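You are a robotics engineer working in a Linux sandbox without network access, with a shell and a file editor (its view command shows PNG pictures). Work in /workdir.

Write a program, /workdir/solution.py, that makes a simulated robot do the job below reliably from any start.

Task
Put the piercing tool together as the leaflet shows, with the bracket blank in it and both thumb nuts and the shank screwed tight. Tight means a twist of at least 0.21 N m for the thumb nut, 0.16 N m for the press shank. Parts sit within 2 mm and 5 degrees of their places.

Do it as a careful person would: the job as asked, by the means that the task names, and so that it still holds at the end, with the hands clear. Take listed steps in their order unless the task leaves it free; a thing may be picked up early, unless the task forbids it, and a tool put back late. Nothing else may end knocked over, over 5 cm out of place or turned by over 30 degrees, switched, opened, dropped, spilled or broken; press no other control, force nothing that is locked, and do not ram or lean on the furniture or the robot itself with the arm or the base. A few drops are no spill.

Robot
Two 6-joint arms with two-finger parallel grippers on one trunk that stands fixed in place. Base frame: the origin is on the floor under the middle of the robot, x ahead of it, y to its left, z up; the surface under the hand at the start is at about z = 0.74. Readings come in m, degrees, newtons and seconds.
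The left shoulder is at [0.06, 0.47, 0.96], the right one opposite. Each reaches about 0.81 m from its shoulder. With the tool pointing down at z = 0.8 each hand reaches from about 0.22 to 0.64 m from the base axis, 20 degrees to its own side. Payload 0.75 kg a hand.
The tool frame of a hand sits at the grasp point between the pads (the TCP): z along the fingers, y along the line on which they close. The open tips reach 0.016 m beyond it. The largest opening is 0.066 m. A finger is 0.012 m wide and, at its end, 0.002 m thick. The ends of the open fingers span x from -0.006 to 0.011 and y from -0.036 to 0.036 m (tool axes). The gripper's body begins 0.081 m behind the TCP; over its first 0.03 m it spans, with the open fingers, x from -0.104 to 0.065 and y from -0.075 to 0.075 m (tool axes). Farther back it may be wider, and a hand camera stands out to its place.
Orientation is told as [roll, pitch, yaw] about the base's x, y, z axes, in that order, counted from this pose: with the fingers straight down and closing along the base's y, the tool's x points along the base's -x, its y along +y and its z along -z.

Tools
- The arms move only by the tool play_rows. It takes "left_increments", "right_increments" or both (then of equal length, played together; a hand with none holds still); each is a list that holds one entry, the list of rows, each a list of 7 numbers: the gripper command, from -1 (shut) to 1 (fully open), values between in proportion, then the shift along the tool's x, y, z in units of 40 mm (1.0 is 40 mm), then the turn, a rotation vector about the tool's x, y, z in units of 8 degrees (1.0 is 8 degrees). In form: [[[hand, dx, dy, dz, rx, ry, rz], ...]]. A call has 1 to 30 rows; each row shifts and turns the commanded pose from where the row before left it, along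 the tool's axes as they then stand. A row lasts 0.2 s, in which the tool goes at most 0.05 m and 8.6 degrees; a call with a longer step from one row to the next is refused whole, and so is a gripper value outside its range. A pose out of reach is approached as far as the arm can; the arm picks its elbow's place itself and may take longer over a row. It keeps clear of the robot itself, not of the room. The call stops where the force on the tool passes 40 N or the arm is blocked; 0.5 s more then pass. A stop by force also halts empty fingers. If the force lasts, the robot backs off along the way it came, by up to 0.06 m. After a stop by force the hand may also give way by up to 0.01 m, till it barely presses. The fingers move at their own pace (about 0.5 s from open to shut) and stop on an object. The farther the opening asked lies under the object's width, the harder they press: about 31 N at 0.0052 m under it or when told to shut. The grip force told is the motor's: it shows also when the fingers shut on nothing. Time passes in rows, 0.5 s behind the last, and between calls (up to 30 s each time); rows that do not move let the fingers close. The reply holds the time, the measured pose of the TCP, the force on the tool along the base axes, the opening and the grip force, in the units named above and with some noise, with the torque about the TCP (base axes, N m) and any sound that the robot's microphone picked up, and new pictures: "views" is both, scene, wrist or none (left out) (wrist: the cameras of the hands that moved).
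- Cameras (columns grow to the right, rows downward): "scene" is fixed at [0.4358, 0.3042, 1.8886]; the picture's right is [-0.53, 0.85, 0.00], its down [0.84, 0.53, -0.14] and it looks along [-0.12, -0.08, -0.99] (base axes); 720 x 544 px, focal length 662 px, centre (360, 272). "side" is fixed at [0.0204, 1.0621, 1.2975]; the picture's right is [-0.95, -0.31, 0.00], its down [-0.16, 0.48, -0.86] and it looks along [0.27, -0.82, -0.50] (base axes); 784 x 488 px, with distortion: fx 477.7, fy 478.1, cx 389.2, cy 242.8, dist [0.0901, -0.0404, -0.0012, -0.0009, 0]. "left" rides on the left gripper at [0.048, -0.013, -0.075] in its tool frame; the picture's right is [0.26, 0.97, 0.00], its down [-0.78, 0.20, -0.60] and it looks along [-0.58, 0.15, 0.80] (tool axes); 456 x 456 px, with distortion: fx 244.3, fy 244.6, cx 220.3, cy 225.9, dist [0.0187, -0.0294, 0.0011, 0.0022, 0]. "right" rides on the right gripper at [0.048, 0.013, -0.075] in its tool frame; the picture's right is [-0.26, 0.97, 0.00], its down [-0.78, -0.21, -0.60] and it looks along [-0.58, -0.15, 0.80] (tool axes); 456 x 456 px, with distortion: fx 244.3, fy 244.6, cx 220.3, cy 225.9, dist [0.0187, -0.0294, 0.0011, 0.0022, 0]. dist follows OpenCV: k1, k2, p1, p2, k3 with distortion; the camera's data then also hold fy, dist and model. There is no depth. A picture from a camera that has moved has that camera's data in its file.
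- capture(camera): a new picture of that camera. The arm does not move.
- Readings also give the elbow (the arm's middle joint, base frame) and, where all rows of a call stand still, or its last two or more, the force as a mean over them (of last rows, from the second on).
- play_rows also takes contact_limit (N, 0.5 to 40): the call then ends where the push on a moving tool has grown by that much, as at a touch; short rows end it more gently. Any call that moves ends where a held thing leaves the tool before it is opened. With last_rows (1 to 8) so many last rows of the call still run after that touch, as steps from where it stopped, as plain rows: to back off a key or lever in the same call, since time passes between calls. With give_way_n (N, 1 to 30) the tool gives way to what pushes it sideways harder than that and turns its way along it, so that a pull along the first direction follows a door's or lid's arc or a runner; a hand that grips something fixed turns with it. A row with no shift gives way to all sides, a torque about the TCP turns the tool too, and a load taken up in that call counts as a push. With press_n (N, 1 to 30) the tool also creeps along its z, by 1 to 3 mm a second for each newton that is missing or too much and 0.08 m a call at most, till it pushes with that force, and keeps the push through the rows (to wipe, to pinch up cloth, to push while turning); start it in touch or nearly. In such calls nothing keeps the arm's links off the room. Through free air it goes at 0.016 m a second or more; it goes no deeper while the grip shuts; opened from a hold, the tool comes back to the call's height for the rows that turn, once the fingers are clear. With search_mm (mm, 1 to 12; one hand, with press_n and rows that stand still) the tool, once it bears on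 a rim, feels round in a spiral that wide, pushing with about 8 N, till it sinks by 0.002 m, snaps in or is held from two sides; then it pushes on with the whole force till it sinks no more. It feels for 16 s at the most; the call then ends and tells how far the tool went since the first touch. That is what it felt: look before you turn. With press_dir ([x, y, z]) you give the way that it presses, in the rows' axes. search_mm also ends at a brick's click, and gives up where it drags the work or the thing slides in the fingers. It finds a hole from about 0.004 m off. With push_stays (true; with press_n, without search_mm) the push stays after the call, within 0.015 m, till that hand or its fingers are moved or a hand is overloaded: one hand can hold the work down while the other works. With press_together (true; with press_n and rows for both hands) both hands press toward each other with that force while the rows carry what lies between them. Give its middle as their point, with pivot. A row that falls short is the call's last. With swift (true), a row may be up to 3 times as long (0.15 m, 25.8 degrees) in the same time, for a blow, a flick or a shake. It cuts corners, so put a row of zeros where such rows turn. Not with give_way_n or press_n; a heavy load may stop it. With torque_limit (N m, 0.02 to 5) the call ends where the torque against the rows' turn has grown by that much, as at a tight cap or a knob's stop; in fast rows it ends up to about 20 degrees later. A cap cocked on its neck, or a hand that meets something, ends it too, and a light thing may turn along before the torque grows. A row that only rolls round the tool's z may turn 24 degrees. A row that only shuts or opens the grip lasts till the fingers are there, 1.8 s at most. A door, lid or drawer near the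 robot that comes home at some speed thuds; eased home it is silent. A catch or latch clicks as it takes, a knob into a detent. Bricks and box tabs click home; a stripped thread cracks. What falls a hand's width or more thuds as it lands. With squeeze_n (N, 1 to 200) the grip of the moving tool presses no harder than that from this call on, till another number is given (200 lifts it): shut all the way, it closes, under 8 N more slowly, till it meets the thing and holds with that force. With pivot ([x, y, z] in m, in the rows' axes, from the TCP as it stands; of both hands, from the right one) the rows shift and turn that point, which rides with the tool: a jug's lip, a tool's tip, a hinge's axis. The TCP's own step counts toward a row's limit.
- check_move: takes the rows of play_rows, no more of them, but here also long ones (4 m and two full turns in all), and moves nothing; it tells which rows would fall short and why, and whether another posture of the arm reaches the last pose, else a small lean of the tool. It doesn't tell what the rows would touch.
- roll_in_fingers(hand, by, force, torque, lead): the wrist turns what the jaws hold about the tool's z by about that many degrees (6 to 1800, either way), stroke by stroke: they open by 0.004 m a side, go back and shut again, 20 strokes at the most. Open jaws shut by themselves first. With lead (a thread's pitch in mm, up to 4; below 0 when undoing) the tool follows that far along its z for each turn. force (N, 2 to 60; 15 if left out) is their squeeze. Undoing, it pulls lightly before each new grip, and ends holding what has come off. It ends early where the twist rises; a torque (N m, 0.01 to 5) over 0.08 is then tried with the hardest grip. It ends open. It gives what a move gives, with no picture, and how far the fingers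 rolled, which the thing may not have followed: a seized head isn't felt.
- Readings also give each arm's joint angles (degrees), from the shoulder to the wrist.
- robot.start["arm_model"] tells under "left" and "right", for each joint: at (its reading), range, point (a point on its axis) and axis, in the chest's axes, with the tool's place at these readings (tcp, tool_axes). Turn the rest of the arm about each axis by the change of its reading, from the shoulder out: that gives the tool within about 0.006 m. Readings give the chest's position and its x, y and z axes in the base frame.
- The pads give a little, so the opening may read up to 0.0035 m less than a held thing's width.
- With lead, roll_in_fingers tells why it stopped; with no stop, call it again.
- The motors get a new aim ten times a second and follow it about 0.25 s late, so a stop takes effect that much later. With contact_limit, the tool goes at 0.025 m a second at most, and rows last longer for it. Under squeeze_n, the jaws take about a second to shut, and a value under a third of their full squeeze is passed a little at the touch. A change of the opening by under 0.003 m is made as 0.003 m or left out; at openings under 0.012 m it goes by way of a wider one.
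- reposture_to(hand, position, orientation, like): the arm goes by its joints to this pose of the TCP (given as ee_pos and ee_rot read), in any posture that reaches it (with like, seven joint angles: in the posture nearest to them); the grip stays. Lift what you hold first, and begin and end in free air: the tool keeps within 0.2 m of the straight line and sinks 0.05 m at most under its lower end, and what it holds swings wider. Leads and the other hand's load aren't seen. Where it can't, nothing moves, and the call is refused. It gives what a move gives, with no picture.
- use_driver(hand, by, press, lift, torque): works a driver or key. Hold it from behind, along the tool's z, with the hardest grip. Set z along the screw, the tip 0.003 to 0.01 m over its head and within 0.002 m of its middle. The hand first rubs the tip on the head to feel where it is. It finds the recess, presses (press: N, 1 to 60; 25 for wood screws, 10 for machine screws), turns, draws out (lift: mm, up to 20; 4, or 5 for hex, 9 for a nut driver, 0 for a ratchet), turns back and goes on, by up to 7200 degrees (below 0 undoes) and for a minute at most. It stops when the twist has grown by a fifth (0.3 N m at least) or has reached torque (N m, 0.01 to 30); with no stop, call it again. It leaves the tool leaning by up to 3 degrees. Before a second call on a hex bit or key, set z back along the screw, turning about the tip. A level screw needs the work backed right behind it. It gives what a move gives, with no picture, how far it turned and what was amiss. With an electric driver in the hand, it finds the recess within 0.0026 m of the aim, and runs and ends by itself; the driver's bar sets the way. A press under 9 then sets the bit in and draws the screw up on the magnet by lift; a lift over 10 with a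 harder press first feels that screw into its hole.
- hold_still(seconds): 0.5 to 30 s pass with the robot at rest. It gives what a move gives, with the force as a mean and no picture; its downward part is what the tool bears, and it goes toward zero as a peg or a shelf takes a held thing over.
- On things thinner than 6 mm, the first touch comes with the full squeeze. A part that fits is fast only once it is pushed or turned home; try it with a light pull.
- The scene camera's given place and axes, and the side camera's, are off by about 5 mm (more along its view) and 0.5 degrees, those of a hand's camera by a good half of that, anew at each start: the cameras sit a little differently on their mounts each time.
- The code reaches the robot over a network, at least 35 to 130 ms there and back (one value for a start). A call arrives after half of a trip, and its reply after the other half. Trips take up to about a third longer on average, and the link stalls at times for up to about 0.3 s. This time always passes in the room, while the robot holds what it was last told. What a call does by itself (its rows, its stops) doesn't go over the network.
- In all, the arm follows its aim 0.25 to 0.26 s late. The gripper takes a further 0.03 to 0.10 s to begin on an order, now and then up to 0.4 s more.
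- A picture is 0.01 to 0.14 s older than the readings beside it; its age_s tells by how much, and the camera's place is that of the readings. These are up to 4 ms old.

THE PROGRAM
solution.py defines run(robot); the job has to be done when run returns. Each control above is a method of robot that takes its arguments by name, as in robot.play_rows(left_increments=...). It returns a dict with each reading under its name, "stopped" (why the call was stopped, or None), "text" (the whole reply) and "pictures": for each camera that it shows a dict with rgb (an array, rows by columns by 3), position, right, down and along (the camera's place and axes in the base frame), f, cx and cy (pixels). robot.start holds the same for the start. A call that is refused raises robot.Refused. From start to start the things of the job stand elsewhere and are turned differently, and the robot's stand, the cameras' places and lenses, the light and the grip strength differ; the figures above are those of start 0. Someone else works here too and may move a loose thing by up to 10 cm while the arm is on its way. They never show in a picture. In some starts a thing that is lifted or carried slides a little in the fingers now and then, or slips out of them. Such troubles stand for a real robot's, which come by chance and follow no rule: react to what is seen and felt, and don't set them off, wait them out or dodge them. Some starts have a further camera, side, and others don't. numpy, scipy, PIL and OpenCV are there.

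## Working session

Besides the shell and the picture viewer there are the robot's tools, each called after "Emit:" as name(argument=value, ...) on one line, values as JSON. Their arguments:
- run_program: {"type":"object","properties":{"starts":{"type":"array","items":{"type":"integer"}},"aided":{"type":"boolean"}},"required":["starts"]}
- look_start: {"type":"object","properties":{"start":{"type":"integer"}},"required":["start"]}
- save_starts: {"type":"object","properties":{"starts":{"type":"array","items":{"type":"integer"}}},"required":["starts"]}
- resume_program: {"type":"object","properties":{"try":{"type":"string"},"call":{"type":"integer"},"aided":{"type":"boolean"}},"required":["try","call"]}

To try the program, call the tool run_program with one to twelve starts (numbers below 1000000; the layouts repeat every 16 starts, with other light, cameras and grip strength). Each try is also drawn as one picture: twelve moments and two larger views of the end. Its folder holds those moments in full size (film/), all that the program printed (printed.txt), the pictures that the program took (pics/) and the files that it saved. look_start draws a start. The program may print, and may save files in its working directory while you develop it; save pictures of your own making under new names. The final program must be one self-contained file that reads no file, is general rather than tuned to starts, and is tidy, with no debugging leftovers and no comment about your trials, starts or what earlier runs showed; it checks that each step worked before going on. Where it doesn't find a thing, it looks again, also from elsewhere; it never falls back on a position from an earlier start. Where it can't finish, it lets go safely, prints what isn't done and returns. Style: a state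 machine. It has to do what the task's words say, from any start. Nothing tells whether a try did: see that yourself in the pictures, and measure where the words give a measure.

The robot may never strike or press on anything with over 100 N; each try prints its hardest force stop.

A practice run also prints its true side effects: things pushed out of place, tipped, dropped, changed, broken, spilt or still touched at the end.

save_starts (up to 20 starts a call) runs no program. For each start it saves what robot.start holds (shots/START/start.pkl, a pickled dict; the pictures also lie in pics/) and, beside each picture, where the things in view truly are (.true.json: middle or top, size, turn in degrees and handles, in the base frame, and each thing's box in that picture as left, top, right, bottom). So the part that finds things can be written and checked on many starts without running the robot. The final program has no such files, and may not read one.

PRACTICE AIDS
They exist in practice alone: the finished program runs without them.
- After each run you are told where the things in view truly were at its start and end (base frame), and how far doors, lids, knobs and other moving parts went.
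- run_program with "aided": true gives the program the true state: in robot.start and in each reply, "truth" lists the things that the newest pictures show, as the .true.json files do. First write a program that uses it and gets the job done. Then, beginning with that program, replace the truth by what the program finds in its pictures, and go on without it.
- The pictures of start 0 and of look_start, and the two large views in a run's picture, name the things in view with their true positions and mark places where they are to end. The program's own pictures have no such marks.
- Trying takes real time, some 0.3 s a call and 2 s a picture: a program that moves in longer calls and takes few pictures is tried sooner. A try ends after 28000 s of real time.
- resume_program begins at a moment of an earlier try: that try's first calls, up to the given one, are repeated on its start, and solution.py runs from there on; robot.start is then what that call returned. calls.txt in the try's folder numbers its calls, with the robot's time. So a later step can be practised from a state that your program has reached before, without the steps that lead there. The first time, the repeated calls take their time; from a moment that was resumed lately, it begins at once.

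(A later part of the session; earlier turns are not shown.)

Emit:
run_program(starts=[0,1,3,4,5,6,7,8], aided=true)

```text
start 0: the program ran to its end; ended at 659 s after 294 calls; force stops 0; side effects: none; picture: runs/023_start0/film.png
truly, at the start (base frame, m): die plate middle [0.278, 0.358, 0.759], turned -97.0 degrees; bracket blank middle [0.284, 0.63, 0.75], turned 57.0 degrees; punch plate middle [0.507, 0.517, 0.745], turned 135.0 degrees; top plate middle [0.487, -0.025, 0.753], turned 98.0 degrees; die bush middle [0.469, 0.119, 0.747], turned 13.0 degrees; brass spacer middle [0.205, 0.263, 0.75], turned -64.0 degrees; die spring middle [0.226, 0.194, 0.759], turned -12.0 degrees; piercing punch middle [0.392, -0.214, 0.745], turned -134.0 degrees; die bush middle [0.378, 0.321, 0.747], turned 148.0 degrees; brass spacer middle [0.458, 0.281, 0.75], turned 44.0 degrees; die spring middle [0.215, 0.401, 0.759], turned -71.0 degrees; piercing punch middle [0.327, -0.165, 0.745], turned 175.0 degrees; thumb nut middle [0.301, -0.044, 0.747], turned 138.0 degrees; thumb nut middle [0.294, -0.249, 0.747], turned -115.0 degrees; press shank middle [0.284, 0.074, 0.753], turned 13.0 degrees; leaflet middle [0.613, 0.202, 0.883], turned -89.0 degrees
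truly, at the end (base frame, m): die plate middle [0.386, 0.154, 0.777], turned 90.0 degrees; bracket blank middle [0.385, 0.154, 0.782], turned -90.0 degrees; punch plate middle [0.507, 0.517, 0.745], turned 135.0 degrees; top plate middle [0.487, -0.025, 0.753], turned 98.0 degrees; die bush middle [0.386, 0.196, 0.765], turned 47.0 degrees; brass spacer middle [0.384, 0.071, 0.768], turned 115.0 degrees; die spring middle [0.226, 0.194, 0.759], turned -12.0 degrees; piercing punch middle [0.392, -0.214, 0.745], turned -134.0 degrees; die bush middle [0.386, 0.113, 0.765], turned 27.0 degrees; brass spacer middle [0.458, 0.281, 0.75], turned 44.0 degrees; die spring middle [0.215, 0.401, 0.759], turned -71.0 degrees; piercing punch middle [0.327, -0.165, 0.745], turned 175.0 degrees; thumb nut middle [0.301, -0.044, 0.747], turned 138.0 degrees; thumb nut middle [0.294, -0.249, 0.747], turned -115.0 degrees; press shank middle [0.284, 0.074, 0.753], turned 13.0 degrees
[294] Not done: brass spacer on the left, die spring on the right, die spring on the left, punch plate, piercing pun
end report brass spacer on the left calls 294 t 659 cpu 37

start 1: the program ran to its end; ended at 1932 s after 1342 calls; force stops 0; side effects: none; picture: runs/023_start1/film.png
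truly, at the start (base frame, m): die plate middle [0.242, 0.328, 0.759], turned 105.0 degrees; bracket blank middle [0.329, 0.532, 0.75], turned -178.0 degrees; punch plate middle [0.419, 0.331, 0.745], turned 14.0 degrees; top plate middle [0.486, -0.192, 0.753], turned 74.0 degrees; die bush middle [0.309, 0.42, 0.747], turned -71.0 degrees; brass spacer middle [0.496, 0.05, 0.75], turned 54.0 degrees; die spring middle [0.474, 0.148, 0.759], turned -61.0 degrees; piercing punch middle [0.254, -0.095, 0.745], turned -31.0 degrees; die bush middle [0.472, 0.429, 0.747], turned -152.0 degrees; brass spacer middle [0.277, 0.173, 0.75], turned 153.0 degrees; die spring middle [0.206, 0.114, 0.759], turned 156.0 degrees; piercing punch middle [0.353, -0.292, 0.745], turned -91.0 degrees; thumb nut middle [0.322, 0.021, 0.747], turned 81.0 degrees; thumb nut middle [0.309, -0.061, 0.747], turned -85.0 degrees; press shank middle [0.388, -0.163, 0.753], turned -101.0 degrees; leaflet middle [0.614, 0.139, 0.883], turned -89.0 degrees
truly, at the end (base frame, m): die plate middle [0.386, 0.154, 0.777], turned -90.0 degrees; bracket blank middle [0.385, 0.154, 0.782], turned -90.0 degrees; punch plate middle [0.385, 0.154, 0.821], turned 90.0 degrees; top plate middle [0.385, 0.155, 0.839], turned 90.0 degrees; die bush middle [0.385, 0.196, 0.765], turned 38.0 degrees; brass spacer middle [0.385, 0.239, 0.768], turned 128.0 degrees; die spring middle [0.385, 0.071, 0.797], turned 68.0 degrees; piercing punch middle [0.385, 0.196, 0.812], turned -67.0 degrees; die bush middle [0.386, 0.113, 0.765], turned 118.0 degrees; brass spacer middle [0.385, 0.07, 0.768], turned 155.0 degrees; die spring middle [0.385, 0.238, 0.797], turned 156.0 degrees; piercing punch middle [0.386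, 0.113, 0.812], turned 85.0 degrees; thumb nut middle [0.385, 0.071, 0.848], turned 105.0 degrees; thumb nut middle [0.385, 0.239, 0.848], turned -157.0 degrees; press shank middle [0.385, 0.155, 0.863], turned 180.0 degrees
[130] Trouble: the die bush has turned in the fingers
[1342] The piercing tool is together, with the nuts and the shank tight.
end report ALL calls 1342 t 1932 cpu 75

start 3: the program ran to its end; ended at 1353 s after 835 calls; force stops 0; side effects: none; picture: runs/023_start3/film.png
truly, at the start (base frame, m): die plate middle [0.301, 0.131, 0.759], turned -122.0 degrees; bracket blank middle [0.371, 0.57, 0.75], turned 103.0 degrees; punch plate middle [0.521, 0.128, 0.745], turned -78.0 degrees; top plate middle [0.487, -0.212, 0.753], turned -94.0 degrees; die bush middle [0.548, 0.343, 0.747], turned -177.0 degrees; brass spacer middle [0.254, 0.277, 0.75], turned 62.0 degrees; die spring middle [0.492, 0.445, 0.759], turned 156.0 degrees; piercing punch middle [0.371, -0.053, 0.745], turned -71.0 degrees; die bush middle [0.326, 0.265, 0.747], turned -112.0 degrees; brass spacer middle [0.447, 0.283, 0.75], turned 70.0 degrees; die spring middle [0.401, 0.288, 0.759], turned -31.0 degrees; piercing punch middle [0.675, -0.182, 0.745], turned 8.0 degrees; thumb nut middle [0.265, -0.035, 0.747], turned 95.0 degrees; thumb nut middle [0.305, -0.171, 0.747], turned -42.0 degrees; press shank middle [0.602, -0.143, 0.753], turned 77.0 degrees; leaflet middle [0.664, 0.135, 0.883], turned -89.0 degrees
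truly, at the end (base frame, m): die plate middle [0.435, 0.104, 0.777], turned -90.0 degrees; bracket blank middle [0.435, 0.105, 0.782], turned -90.0 degrees; punch plate middle [0.435, 0.104, 0.821], turned -90.0 degrees; top plate middle [0.487, -0.212, 0.753], turned -94.0 degrees; die bush middle [0.436, 0.146, 0.765], turned 64.0 degrees; brass spacer middle [0.435, 0.189, 0.768], turned -50.0 degrees; die spring middle [0.435, 0.189, 0.797], turned 111.0 degrees; piercing punch middle [0.435, 0.063, 0.812], turned 115.0 degrees; die bush middle [0.435, 0.064, 0.765], turned -27.0 degrees; brass spacer middle [0.436, 0.021, 0.768], turned -126.0 degrees; die spring middle [0.435, 0.021, 0.797], turned 90.0 degrees; piercing punch middle [0.675, -0.182, 0.745], turned 8.0 degrees; thumb nut middle [0.265, -0.035, 0.747], turned 95.0 degrees; thumb nut middle [0.305, -0.171, 0.747], turned -42.0 degrees; press shank middle [0.602, -0.143, 0.753], turned 77.0 degrees
[222] Trouble: the die bush on the right does not go in
[490] Trouble: stopped in row 6 (left hand): the held thing left the tool; the commanded pose is now the measured on
[700] Trouble: the right arm fell short
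[835] Not done: piercing punch on the left, top plate, thumb nut on the right, thumb nut on the left, press shank
end report piercing punch on the left calls 835 t 1353 cpu 64

start 4: the program ran to its end; ended at 1771 s after 1282 calls; force stops 0; side effects: none; picture: runs/023_start4/film.png
truly, at the start (base frame, m): die plate middle [0.368, 0.408, 0.759], turned -60.0 degrees; bracket blank middle [0.429, 0.62, 0.75], turned -165.0 degrees; punch plate middle [0.526, 0.524, 0.745], turned -90.0 degrees; top plate middle [0.582, -0.186, 0.753], turned 45.0 degrees; die bush middle [0.372, 0.192, 0.747], turned -133.0 degrees; brass spacer middle [0.339, 0.113, 0.75], turned -133.0 degrees; die spring middle [0.611, 0.393, 0.759], turned -169.0 degrees; piercing punch middle [0.451, -0.14, 0.745], turned -29.0 degrees; die bush middle [0.413, 0.061, 0.747], turned 177.0 degrees; brass spacer middle [0.389, 0.249, 0.75], turned -92.0 degrees; die spring middle [0.298, 0.552, 0.759], turned 152.0 degrees; piercing punch middle [0.431, -0.016, 0.745], turned -50.0 degrees; thumb nut middle [0.369, -0.01, 0.747], turned 167.0 degrees; thumb nut middle [0.585, 0.098, 0.747], turned -44.0 degrees; press shank middle [0.336, -0.147, 0.753], turned 72.0 degrees; leaflet middle [0.719, 0.311, 0.883], turned -90.0 degrees
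truly, at the end (base frame, m): die plate middle [0.485, 0.205, 0.777], turned 90.0 degrees; bracket blank middle [0.485, 0.204, 0.782], turned -91.0 degrees; punch plate middle [0.485, 0.205, 0.821], turned 90.0 degrees; top plate middle [0.486, 0.205, 0.839], turned -90.0 degrees; die bush middle [0.485, 0.163, 0.765], turned 134.0 degrees; brass spacer middle [0.485, 0.288, 0.768], turned -132.0 degrees; die spring middle [0.485, 0.121, 0.797], turned 159.0 degrees; piercing punch middle [0.485, 0.163, 0.812], turned 100.0 degrees; die bush middle [0.486, 0.246, 0.765], turned -93.0 degrees; brass spacer middle [0.486, 0.121, 0.768], turned 43.0 degrees; die spring middle [0.485, 0.289, 0.797], turned 140.0 degrees; piercing punch middle [0.485, 0.246, 0.812], turned 109.0 degrees; thumb nut middle [0.485, 0.121, 0.848], turned 179.0 degrees; thumb nut middle [0.485, 0.289, 0.848], turned -43.0 degrees; press shank middle [0.486, 0.205, 0.863], turned 172.0 degrees
[1282] The piercing tool is together, with the nuts and the shank tight.
end report ALL calls 1282 t 1771 cpu 66

start 5: the program ran to its end; ended at 1633 s after 1172 calls; force stops 0; side effects: none; picture: runs/023_start5/film.png
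truly, at the start (base frame, m): die plate middle [0.394, 0.415, 0.759], turned -179.0 degrees; bracket blank middle [0.449, 0.646, 0.75], turned -106.0 degrees; punch plate middle [0.587, 0.437, 0.745], turned -91.0 degrees; top plate middle [0.579, -0.225, 0.753], turned 102.0 degrees; die bush middle [0.306, 0.199, 0.747], turned 28.0 degrees; brass spacer middle [0.575, 0.232, 0.75], turned -73.0 degrees; die spring middle [0.402, 0.251, 0.759], turned 43.0 degrees; piercing punch middle [0.577, 0.139, 0.745], turned -141.0 degrees; die bush middle [0.457, 0.315, 0.747], turned -17.0 degrees; brass spacer middle [0.495, 0.411, 0.75], turned 127.0 degrees; die spring middle [0.511, 0.345, 0.759], turned -114.0 degrees; piercing punch middle [0.374, 0.032, 0.745], turned 17.0 degrees; thumb nut middle [0.378, -0.128, 0.747], turned 144.0 degrees; thumb nut middle [0.485, -0.255, 0.747], turned -152.0 degrees; press shank middle [0.408, -0.287, 0.753], turned 12.0 degrees; leaflet middle [0.714, 0.155, 0.883], turned -90.0 degrees
truly, at the end (base frame, m): die plate middle [0.485, 0.154, 0.777], turned -90.0 degrees; bracket blank middle [0.485, 0.154, 0.782], turned -90.0 degrees; punch plate middle [0.587, 0.437, 0.745], turned -91.0 degrees; top plate middle [0.579, -0.225, 0.753], turned 102.0 degrees; die bush middle [0.485, 0.196, 0.765], turned 81.0 degrees; brass spacer middle [0.575, 0.232, 0.75], turned -73.0 degrees; die spring middle [0.402, 0.251, 0.759], turned 43.0 degrees; piercing punch middle [0.577, 0.139, 0.745], turned -141.0 degrees; die bush middle [0.485, 0.113, 0.765], turned 35.0 degrees; brass spacer middle [0.485, 0.07, 0.768], turned -157.0 degrees; die spring middle [0.511, 0.345, 0.759], turned -114.0 degrees; piercing punch middle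 [0.374, 0.032, 0.745], turned 17.0 degrees; thumb nut middle [0.378, -0.128, 0.747], turned 144.0 degrees; thumb nut middle [0.485, -0.255, 0.747], turned -152.0 degrees; press shank middle [0.408, -0.287, 0.753], turned 12.0 degrees
[225] Trouble: the die bush on the right does not go in
[409] Trouble: the die bush on the right does not go in
[587] Trouble: the die bush on the right does not go in
[796] Trouble: the die bush on the left does not go in
[971] Trouble: the die bush on the left does not go in
[1172] Not done: brass spacer on the left, die spring on the right, die spring on the left, punch plate, piercing pun
end report brass spacer on the left calls 1172 t 1633 cpu 73

start 6: the program ran to its end; ended at 1305 s after 1016 calls; force stops 0; side effects: none; picture: runs/023_start6/film.png
truly, at the start (base frame, m): die plate middle [0.286, 0.175, 0.759], turned -45.0 degrees; bracket blank middle [0.483, 0.333, 0.75], turned 89.0 degrees; punch plate middle [0.455, 0.558, 0.745], turned -10.0 degrees; top plate middle [0.48, -0.355, 0.753], turned -175.0 degrees; die bush middle [0.511, -0.025, 0.747], turned 35.0 degrees; brass spacer middle [0.365, -0.055, 0.75], turned -121.0 degrees; die spring middle [0.417, 0.372, 0.759], turned 73.0 degrees; piercing punch middle [0.46, -0.248, 0.745], turned 165.0 degrees; die bush middle [0.245, 0.326, 0.747], turned 29.0 degrees; brass spacer middle [0.392, 0.325, 0.75], turned 115.0 degrees; die spring middle [0.325, 0.422, 0.759], turned 108.0 degrees; piercing punch middle [0.342, 0.07, 0.745], turned -7.0 degrees; thumb nut middle [0.345, -0.134, 0.747], turned -30.0 degrees; thumb nut middle [0.298, -0.047, 0.747], turned 126.0 degrees; press shank middle [0.602, -0.179, 0.753], turned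 -157.0 degrees; leaflet middle [0.64, 0.077, 0.883], turned -92.0 degrees
truly, at the end (base frame, m): die plate middle [0.436, 0.106, 0.777], turned 90.0 degrees; bracket blank middle [0.483, 0.333, 0.75], turned 89.0 degrees; punch plate middle [0.455, 0.558, 0.745], turned -10.0 degrees; top plate middle [0.48, -0.355, 0.753], turned -175.0 degrees; die bush middle [0.544, 0.457, 0.747], turned -63.0 degrees; brass spacer middle [0.365, -0.055, 0.75], turned -121.0 degrees; die spring middle [0.417, 0.372, 0.759], turned 73.0 degrees; piercing punch middle [0.46, -0.248, 0.745], turned 165.0 degrees; die bush middle [0.436, 0.064, 0.765], turned 172.0 degrees; brass spacer middle [0.392, 0.325, 0.75], turned 115.0 degrees; die spring middle [0.325, 0.422, 0.759], turned 108.0 degrees; piercing punch middle [0.342, 0.07, 0.745], turned -7.0 degrees; thumb nut middle [0.345, -0.134, 0.747], turned -30.0 degrees; thumb nut middle [0.298, -0.047, 0.747], turned 126.0 degrees; press shank middle [0.602, -0.179, 0.753], turned -157.0 degrees
[79] Trouble: the left arm fell short
[373] Trouble: the die bush on the right does not go in
[536] Trouble: the die bush on the right does not go in
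[699] Trouble: the die bush on the right does not go in
[853] Trouble: the die bush on the right does not go in
[1004] Trouble: the die bush on the right does not go in
[1016] Not done: die bush on the right, die bush on the left, bracket blank, brass spacer on the right, brass spacer 
end report die bush on the right calls 1016 t 1305 cpu 56

start 7: the program ran to its end; ended at 1147 s after 708 calls; force stops 0; side effects: none; picture: runs/023_start7/film.png
truly, at the start (base frame, m): die plate middle [0.459, 0.454, 0.759], turned 13.0 degrees; bracket blank middle [0.471, 0.624, 0.75], turned -68.0 degrees; punch plate middle [0.687, 0.543, 0.745], turned -115.0 degrees; top plate middle [0.691, -0.191, 0.753], turned 74.0 degrees; die bush middle [0.284, 0.478, 0.747], turned 89.0 degrees; brass spacer middle [0.419, 0.211, 0.75], turned -65.0 degrees; die spring middle [0.579, 0.224, 0.759], turned -134.0 degrees; piercing punch middle [0.32, 0.121, 0.745], turned 70.0 degrees; die bush middle [0.615, 0.374, 0.747], turned 108.0 degrees; brass spacer middle [0.357, 0.281, 0.75], turned -25.0 degrees; die spring middle [0.58, 0.141, 0.759], turned 148.0 degrees; piercing punch middle [0.593, 0.073, 0.745], turned 126.0 degrees; thumb nut middle [0.473, -0.198, 0.747], turned 80.0 degrees; thumb nut middle [0.308, 0.019, 0.747], turned -99.0 degrees; press shank middle [0.383, 0.082, 0.753], turned 74.0 degrees; leaflet middle [0.719, 0.147, 0.883], turned -91.0 degrees
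truly, at the end (base frame, m): die plate middle [0.485, 0.155, 0.777], turned 90.0 degrees; bracket blank middle [0.485, 0.155, 0.782], turned -90.0 degrees; punch plate middle [0.485, 0.154, 0.821], turned 90.0 degrees; top plate middle [0.691, -0.191, 0.753], turned 74.0 degrees; die bush middle [0.485, 0.196, 0.765], turned 175.0 degrees; brass spacer middle [0.485, 0.239, 0.768], turned -51.0 degrees; die spring middle [0.485, 0.071, 0.797], turned -25.0 degrees; piercing punch middle [0.485, 0.113, 0.812], turned 72.0 degrees; die bush middle [0.485, 0.114, 0.765], turned -93.0 degrees; brass spacer middle [0.485, 0.07, 0.768], turned 157.0 degrees; die spring middle [0.486, 0.239, 0.797], turned 158.0 degrees; piercing punch middle [0.593, 0.073, 0.745], turned 126.0 degrees; thumb nut middle [0.473, -0.198, 0.747], turned 80.0 degrees; thumb nut middle [0.308, 0.019, 0.747], turned -99.0 degrees; press shank middle [0.383, 0.082, 0.753], turned 74.0 degrees
[218] Trouble: the die bush on the right does not go in
[708] Not done: piercing punch on the left, top plate, thumb nut on the right, thumb nut on the left, press shank
end report piercing punch on the left calls 708 t 1147 cpu 51

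start 8: the program ran to its end; ended at 1430 s after 792 calls; force stops 1, the hardest at 40 N; side effects: none; picture: runs/023_start8/film.png
truly, at the start (base frame, m): die plate middle [0.289, 0.289, 0.759], turned 82.0 degrees; bracket blank middle [0.366, 0.445, 0.75], turned 168.0 degrees; punch plate middle [0.514, 0.378, 0.745], turned -75.0 degrees; top plate middle [0.617, -0.26, 0.753], turned 31.0 degrees; die bush middle [0.527, 0.248, 0.747], turned -102.0 degrees; brass spacer middle [0.259, 0.147, 0.75], turned -173.0 degrees; die spring middle [0.247, 0.454, 0.759], turned -144.0 degrees; piercing punch middle [0.49, 0.056, 0.745], turned 162.0 degrees; die bush middle [0.546, 0.023, 0.747], turned 97.0 degrees; brass spacer middle [0.375, 0.279, 0.75], turned -105.0 degrees; die spring middle [0.624, 0.444, 0.759], turned 118.0 degrees; piercing punch middle [0.293, 0.077, 0.745], turned -57.0 degrees; thumb nut middle [0.545, 0.15, 0.747], turned 170.0 degrees; thumb nut middle [0.416, -0.356, 0.747], turned -58.0 degrees; press shank middle [0.412, -0.255, 0.753], turned -47.0 degrees
truly, at the end (base frame, m): die plate middle [0.435, 0.104, 0.777], turned -90.0 degrees; bracket blank middle [0.436, 0.105, 0.782], turned -90.0 degrees; punch plate middle [0.436, 0.105, 0.821], turned 90.0 degrees; top plate middle [0.617, -0.26, 0.753], turned 31.0 degrees; die bush middle [0.435, 0.064, 0.765], turned 102.0 degrees; brass spacer middle [0.436, 0.189, 0.768], turned 55.0 degrees; die spring middle [0.436, 0.189, 0.797], turned 20.0 degrees; piercing punch middle [0.49, 0.056, 0.745], turned 162.0 degrees; die bush middle [0.436, 0.146, 0.765], turned -51.0 degrees; brass spacer middle [0.435, 0.02, 0.768], turned -155.0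 degrees; die spring middle [0.436, 0.021, 0.797], turned -152.0 degrees; piercing punch middle [0.435, 0.064, 0.812], turned 81.0 degrees; thumb nut middle [0.545, 0.15, 0.747], turned 170.0 degrees; thumb nut middle [0.416, -0.356, 0.747], turned -58.0 degrees; press shank middle [0.412, -0.255, 0.753], turned -47.0 degrees
[207] Trouble: stopped in row 1 (left hand): the force on the tool passed its limit at 40 N (the readings are from a
[792] Not done: piercing punch on the left, top plate, thumb nut on the right, thumb nut on the left, press shank
end report piercing punch on the left calls 792 t 1430 cpu 67
```

```bash
cd /workdir; ls; ls runs | tail -12; wc -l src/*.py; cat lg.py; cat dev.py
```

```text
__pycache__
base.pkl
blank.pkl
block.pkl
build.py
cal.py
cal_base.py
cal_finger.py
cal_more.py
cal_parts.py
core.py
crop.py
dev.py
die.pkl
ed.py
exp_survey.py
fr_an.py
hk.py
kfit.py
kin.py
lg.py
m.py
mk.py
mont.py
nut.pkl
pics
plot.py
pp.pkl
punch.pkl
runs
shank.pkl
shots
show.py
solution.py
src
start0
t_c.py
t_col.py
t_ekf.py
t_err.py
t_find.py
t_grip.py
t_map.py
t_plan.py
t_x.py
tp.pkl
tw.py
v
xlib.py
019_start15
020_start15
021_start15
022_start15
023_start0
023_start1
023_start3
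023_start4
023_start5
023_start6
023_start7
023_start8
   113 src/s10_geometry.py
   115 src/s20_shape.py
   105 src/s25_parts.py
   107 src/s27_kinds.py
    77 src/s30_picture.py
    89 src/s35_fit.py
    82 src/s40_kinematics.py
    17 src/s42_body.py
    88 src/s44_belief.py
   146 src/s45_arm.py
    85 src/s47_hand.py
   198 src/s50_table.py
    75 src/s55_clear.py
   212 src/s60_bench.py
   185 src/s65_plan.py
   175 src/s70_moves.py
   496 src/s80_job.py
  2365 total
import sys,re
# lg.py run from to [drop-regex]
a,b=int(sys.argv[2]),int(sys.argv[3]);drop=sys.argv[4] if len(sys.argv)>4 else 'zzzz'
for l in open(f'/workdir/runs/{sys.argv[1]}/log.txt'):
    m=re.match(r'\[(\d+) (\d+)s\] +(.*)',l)
    if m and a<=int(m[1])<=b and not re.search(drop,l):
        s=re.sub(r' b \[.*?\]','',m[3]);s=re.sub(r'\[ +','[',re.sub(r' +',' ',s));s=re.sub(r'see\d+','see',s);s=re.sub(r' cpu \d+','',s)
        for x,y in (('piercing ',''),('thumb ',''),('brass ',''),('press ',''),('bracket ',''),('True ',''),(' on the right',' R'),(' on the left',' L'),('STATE ','*')): s=s.replace(x,y)
        print(m[1],s[:170])
"""development wrapper: logs, overlays, checkpoints"""
import sys,os,pickle,time,traceback,io,glob
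sys.path.insert(0,'/workdir')
import core
from core import *
np.set_printoptions(precision=1,suppress=True,linewidth=200)
U=np.array([1e3]*3+[1/DEG]*3)
class G: calls=0; t=0; log=None; views=[]; n=0; job=None; truth=None; rec=[]
def log(*a):
    s=' '.join(str(x) for x in a)
    if G.log: G.log.write(f'[{G.calls} {G.t:.0f}s] {s}\n');G.log.flush()
    else: print(s)
class Proxy:
    def __init__(s,r): s._r=r;s.start=r.start;s.Refused=r.Refused
    def __getattr__(s,n):
        f=getattr(s._r,n)
        def g(**k):
            G.calls+=1;o=f(**k);G.t=o.get('t',G.t)
            ex=[l for l in o['text'].split('\n') if not l.startswith(('t:','left_','right_','chest','left joints','right joints')) and l.strip()]
            ex=[l for l in ex if 'as much as was asked' not in l]
            if ex and n!='capture': log('   reply',n,ex)
            if o.get('truth'): G.truth=o['truth']
            return o
        return g
CONST={}
def consts():
    for k in core.KINDS:
        CONST['k'+k.name]=k
        for i,r in enumerate(k.rests): CONST[f'r{k.name}{i}']=r
    for i,s in enumerate(core.STEPS): CONST[f's{i}']=s
consts();IDS={id(v):k for k,v in CONST.items()}
class Pk(pickle.Pickler):
    def persistent_id(s,o):
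        if isinstance(o,Proxy) or getattr(o,'is_robot',0) is True: return 'robot'
        if isinstance(o,dict) and 'text' in o and 'stopped' in o: return 'reply'
        if isinstance(o,np.ndarray) and o.shape==MAP_SIZE and o.dtype==bool: return ('m',np.packbits(o).tobytes())
        return IDS.get(id(o))
def save(o,f):
    import zlib;b=io.BytesIO();Pk(b).dump(o);open(f,'wb').write(zlib.compress(b.getvalue(),1))
def load(f,robot=None):
    import zlib
    class Un(pickle.Unpickler):
        def persistent_load(s,p):
            if isinstance(p,tuple): return np.unpackbits(np.frombuffer(p[1],np.uint8))[:MAP_SIZE[0]*MAP_SIZE[1]].reshape(MAP_SIZE)>0
            return robot if p=='robot' else getattr(robot,'start',None) if p=='reply' else CONST[p]
    return Un(io.BytesIO(zlib.decompress(open(f,'rb').read()))).load()
def wrap(owner,name):
    def deco(g):
        f=getattr(owner,name);setattr(owner,name,lambda *a,**k:g(f,*a,**k))
    return deco
@wrap(Picture,'__init__')
def _(f,p,d):
    f(p,d);p.data={k:v for k,v in d.items() if k!='rgb'}
@wrap(View,'__init__')
def _(f,v,*a):
    f(v,*a);v.id=G.calls;v.marks=[];flush();G.views=[v]
    if G.log and G.job: save((G.job,v.hand.side if v.hand else 'scene',v.picture.data,cv2.imencode('.png',v.picture.rgb.astype(np.uint8))[1]),f'w/v{v.id}.pk')
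def overlay(v):
    a=cv2.resize(v.picture.rgb[:,:,::-1].astype(np.uint8),None,fx=2,fy=2,interpolation=cv2.INTER_CUBIC)
    a=cv2.LUT(a,(255*(np.arange(256)/255)**.75).astype(np.uint8))
    for o in v.marks:
        for p,fd in zip(o.pixels,o.found):
            x,y=np.round(2*p+.5).astype(int)
            if 0<=x<a.shape[1]-1 and 0<=y<a.shape[0]-1: a[y:y+2,x:x+2]=(0,255,0) if fd>.4 else (0,0,255)
    cv2.putText(a,str(v.id),(8,30),0,1,(0,255,255),2);return a
def flush():
    for v in G.views:
        if G.log: cv2.imwrite(f'w/o{v.id}.jpg',overlay(v),[cv2.IMWRITE_JPEG_QUALITY,92])
    G.views=[]
@wrap(View,'fit')
def _(f,v,thing,*a,**k):
    o=f(v,thing,*a,**k);v.last=o;return o
@wrap(View,'observe')
def _(f,v,thing,*a,**k):
    E=thing.seen_from(v.camera)[0];r=f(v,thing,*a,**k);o=v.last
    if o:
        v.marks.append(o);R=(v.hand.pose[:3,:3].T if isinstance(thing.parent,Hand) else np.eye(3))@v.camera.pose[:3,:3]
        log(f'   see{v.id} {thing.kind.name} {r} {o.share:.2f} n{o.spans.sum():.0f} d{length(o.deviation):.1f}'+' JUMP'*bool(o.jumped),axes_change(R)@between(E,o.pose)*U)
    return r
def tname(t):
    x,y,a=t.place;return f"{t.kind.name.replace('piercing ','').replace('brass ','').replace('thumb ','').replace('wooden ','').replace('bracket ','').replace('press ','')}{'/'*t.kind.rests.index(t.rest)}({x*1e3:.0f},{y*1e3:.0f}"+(f",{a/DEG:.0f})" if t.rest.period else ")")
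@wrap(Bench,'survey')
def _(f,b,v,*a,**k):
    old=list(b.things);t0=time.process_time();r=f(b,v,*a,**k)
    log(f'   survey{v.id} {time.process_time()-t0:.1f}s +',' '.join(tname(t) for t in b.things if t not in old),'-',' '.join(tname(t) for t in old if t not in b.things));return r
@wrap(Planner,'first_leg')
def _(f,p,*a,**k):
    t0=time.process_time();l=f(p,*a,**k)
    log(f'   plan {tname(p.thing)} {time.process_time()-t0:.1f}s',l and f"{l.hand.side} lean {np.arctan2(-l.grasp[0,2],-l.grasp[2,2])/DEG:.0f} cost {l.cost:.1f} stop {l.stop and (p.kind.rests.index(l.stop[0]),np.array(l.stop[1])*[1e3,1e3,1/DEG])}");return l
@wrap(Arm,'follow')
def _(f,h,path,*a,**k):
    q0=h.joints;r=f(h,path,*a,**k);T=tool_at(h.side,path[-1]);d=length(T[:3,3]-tool_at(h.side,q0)[:3,3])
    G.rec.append(dict(call=G.calls,side=h.side,q0=q0,goal=path[-1],q=h.joints,aim=h.aim,bias=h.bias.copy(),heading=h.heading,k=k,a=a,r=r,f=h.force))
    log(f'   move {h.side[0]} {d*1e3:.1f} off',between(T,h.read_pose)*U,'F',h.force,'b',h.bias/DEG,*k.values(),r[:18] if r else '');return r
@wrap(Arm,'set_opening')
def _(f,h,o,**k):
    r=f(h,o,**k);log(f'   grip {h.side[0]} {o*1e3:.1f} -> {h.opening*1e3:.1f}',h.reply[h.side+'_grasp_force'],k or '');return r
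@wrap(Job,'swing_to')
def _(f,j,a):
    a0=j.angle;r=f(j,a);h=j.leg.hand;e=h.pose[:3,:3].T@miss(h,j.tool_on_screw(a))*1e3
    log(f'   roll {(a-a0)/DEG:.0f} -> {a/DEG:.0f} tw {h.twist:.2f} o {h.opening*1e3:.1f}',e,r or '');return r
@wrap(Arm,'rest')
def _(f,h,rows=1,**k):
    r=f(h,rows,**k)
    if rows==3: log(f'   mean {h.twist:.2f}')
    return r
@wrap(Job,'begin_step')
def _(f,j):
    t=getattr(j,'placed',None)
    if t and j.steps is not None:
        s=STEPS[len(STEPS)-len(j.steps)-1];S=j.bench.fitted(s.host).pose@s.seat
        log(f'DONE {s.name} tries {j.tries} misses {len(j.misses)} strokes {j.strokes}',between(S,t.pose)[:3]*1e3,f'tilt {tilt_of(t.pose)/DEG:.1f}')
    f(j)
@wrap(Job,'watch_held')
def _(f,j,v):
    r=f(j,v);t=v.hand.held
    if G.truth:
        T=G.truth['things'] if isinstance(G.truth,dict) else G.truth
        c=[x for x in T if x['name']==t.kind.name and length(t.middle-x['centre'])<.04]
        ref=[(x,o) for x in T for o in j.bench.things if o.parent is j.bench.first(BASE) and o.kind in(PUNCH_PLATE,TOP_PLATE) and x['name']==o.kind.name]
        if c: log('   truth tilt',c[0]['tilt'],f'mine {tilt_of(t.pose)/DEG:.1f} err',(t.middle-c[0]['centre'])*1e3,*[('ref',(o.middle-x['centre'])*1e3) for x,o in ref[:1]])
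    return r
@wrap(Bench,'note_touch')
def _(f,b,t,h,g):
    log(f'   touch {t.kind.name} {g*1e3:.1f}');f(b,t,h,g)
def _print(*a):
    log('PRINT',*a);print(f'[{G.calls}]',' '.join(map(str,a))[:110])
core.print=_print
def go(robot,resume=None,until=None,first=None,hook=None):
    os.makedirs('w',exist_ok=True);G.log=open('log.txt','w');R=Proxy(robot)
    if resume:
        job,name,G.calls=load(resume,R);name=first or name
        for k,v in dict(ready=True,giving_up=False,searches=0,strokes=0,pulls=0,stiff_strokes=0,angle=0,failures=[],misses=[],placed=None).items(): job.__dict__.setdefault(k,v)
        for h in job.bench.hands:
            if h.side+'_joint angles' in robot.start: h.note(robot.start)
    else: job,name=Job(R),'take_stock'
    G.job=job;state=getattr(job,name)
    if hook: hook(job)
    try:
        while state:
            name=state.__name__;save((job,name,G.calls),f'w/c{G.calls}_{name}.pk')
            log('STATE',name,job.steps[0].name if job.steps else '',f'cpu {time.process_time():.0f}')
            if until and until(job,name): break
            state=job.advance(state) if hasattr(job,'advance') else state()
    except Exception as e:
        log('EXC',traceback.format_exc());print('EXC',repr(e)[:200],traceback.format_exc().split('\n')[-4].strip()[:90])
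    finally:
        flush();pickle.dump(G.rec,open('rec.pkl','wb'))
        print('end',name,job.steps[0].name if job.steps else 'ALL',f'calls {G.calls} t {G.t:.0f} cpu {time.process_time():.0f}')

class FakeRobot:
    is_robot=True;start=None
def view_at(run,n):
    """the job and the view as they were at picture n of a run"""
    job,side,d,png=load(f'/workdir/runs/{run}/w/v{n}.pk',FakeRobot());b=job.bench;d['rgb']=cv2.imdecode(png,1)
    return job,View(b,b.scene_camera if side=='scene' else b.hands[SIDES.index(side)].camera,Picture(d))
```

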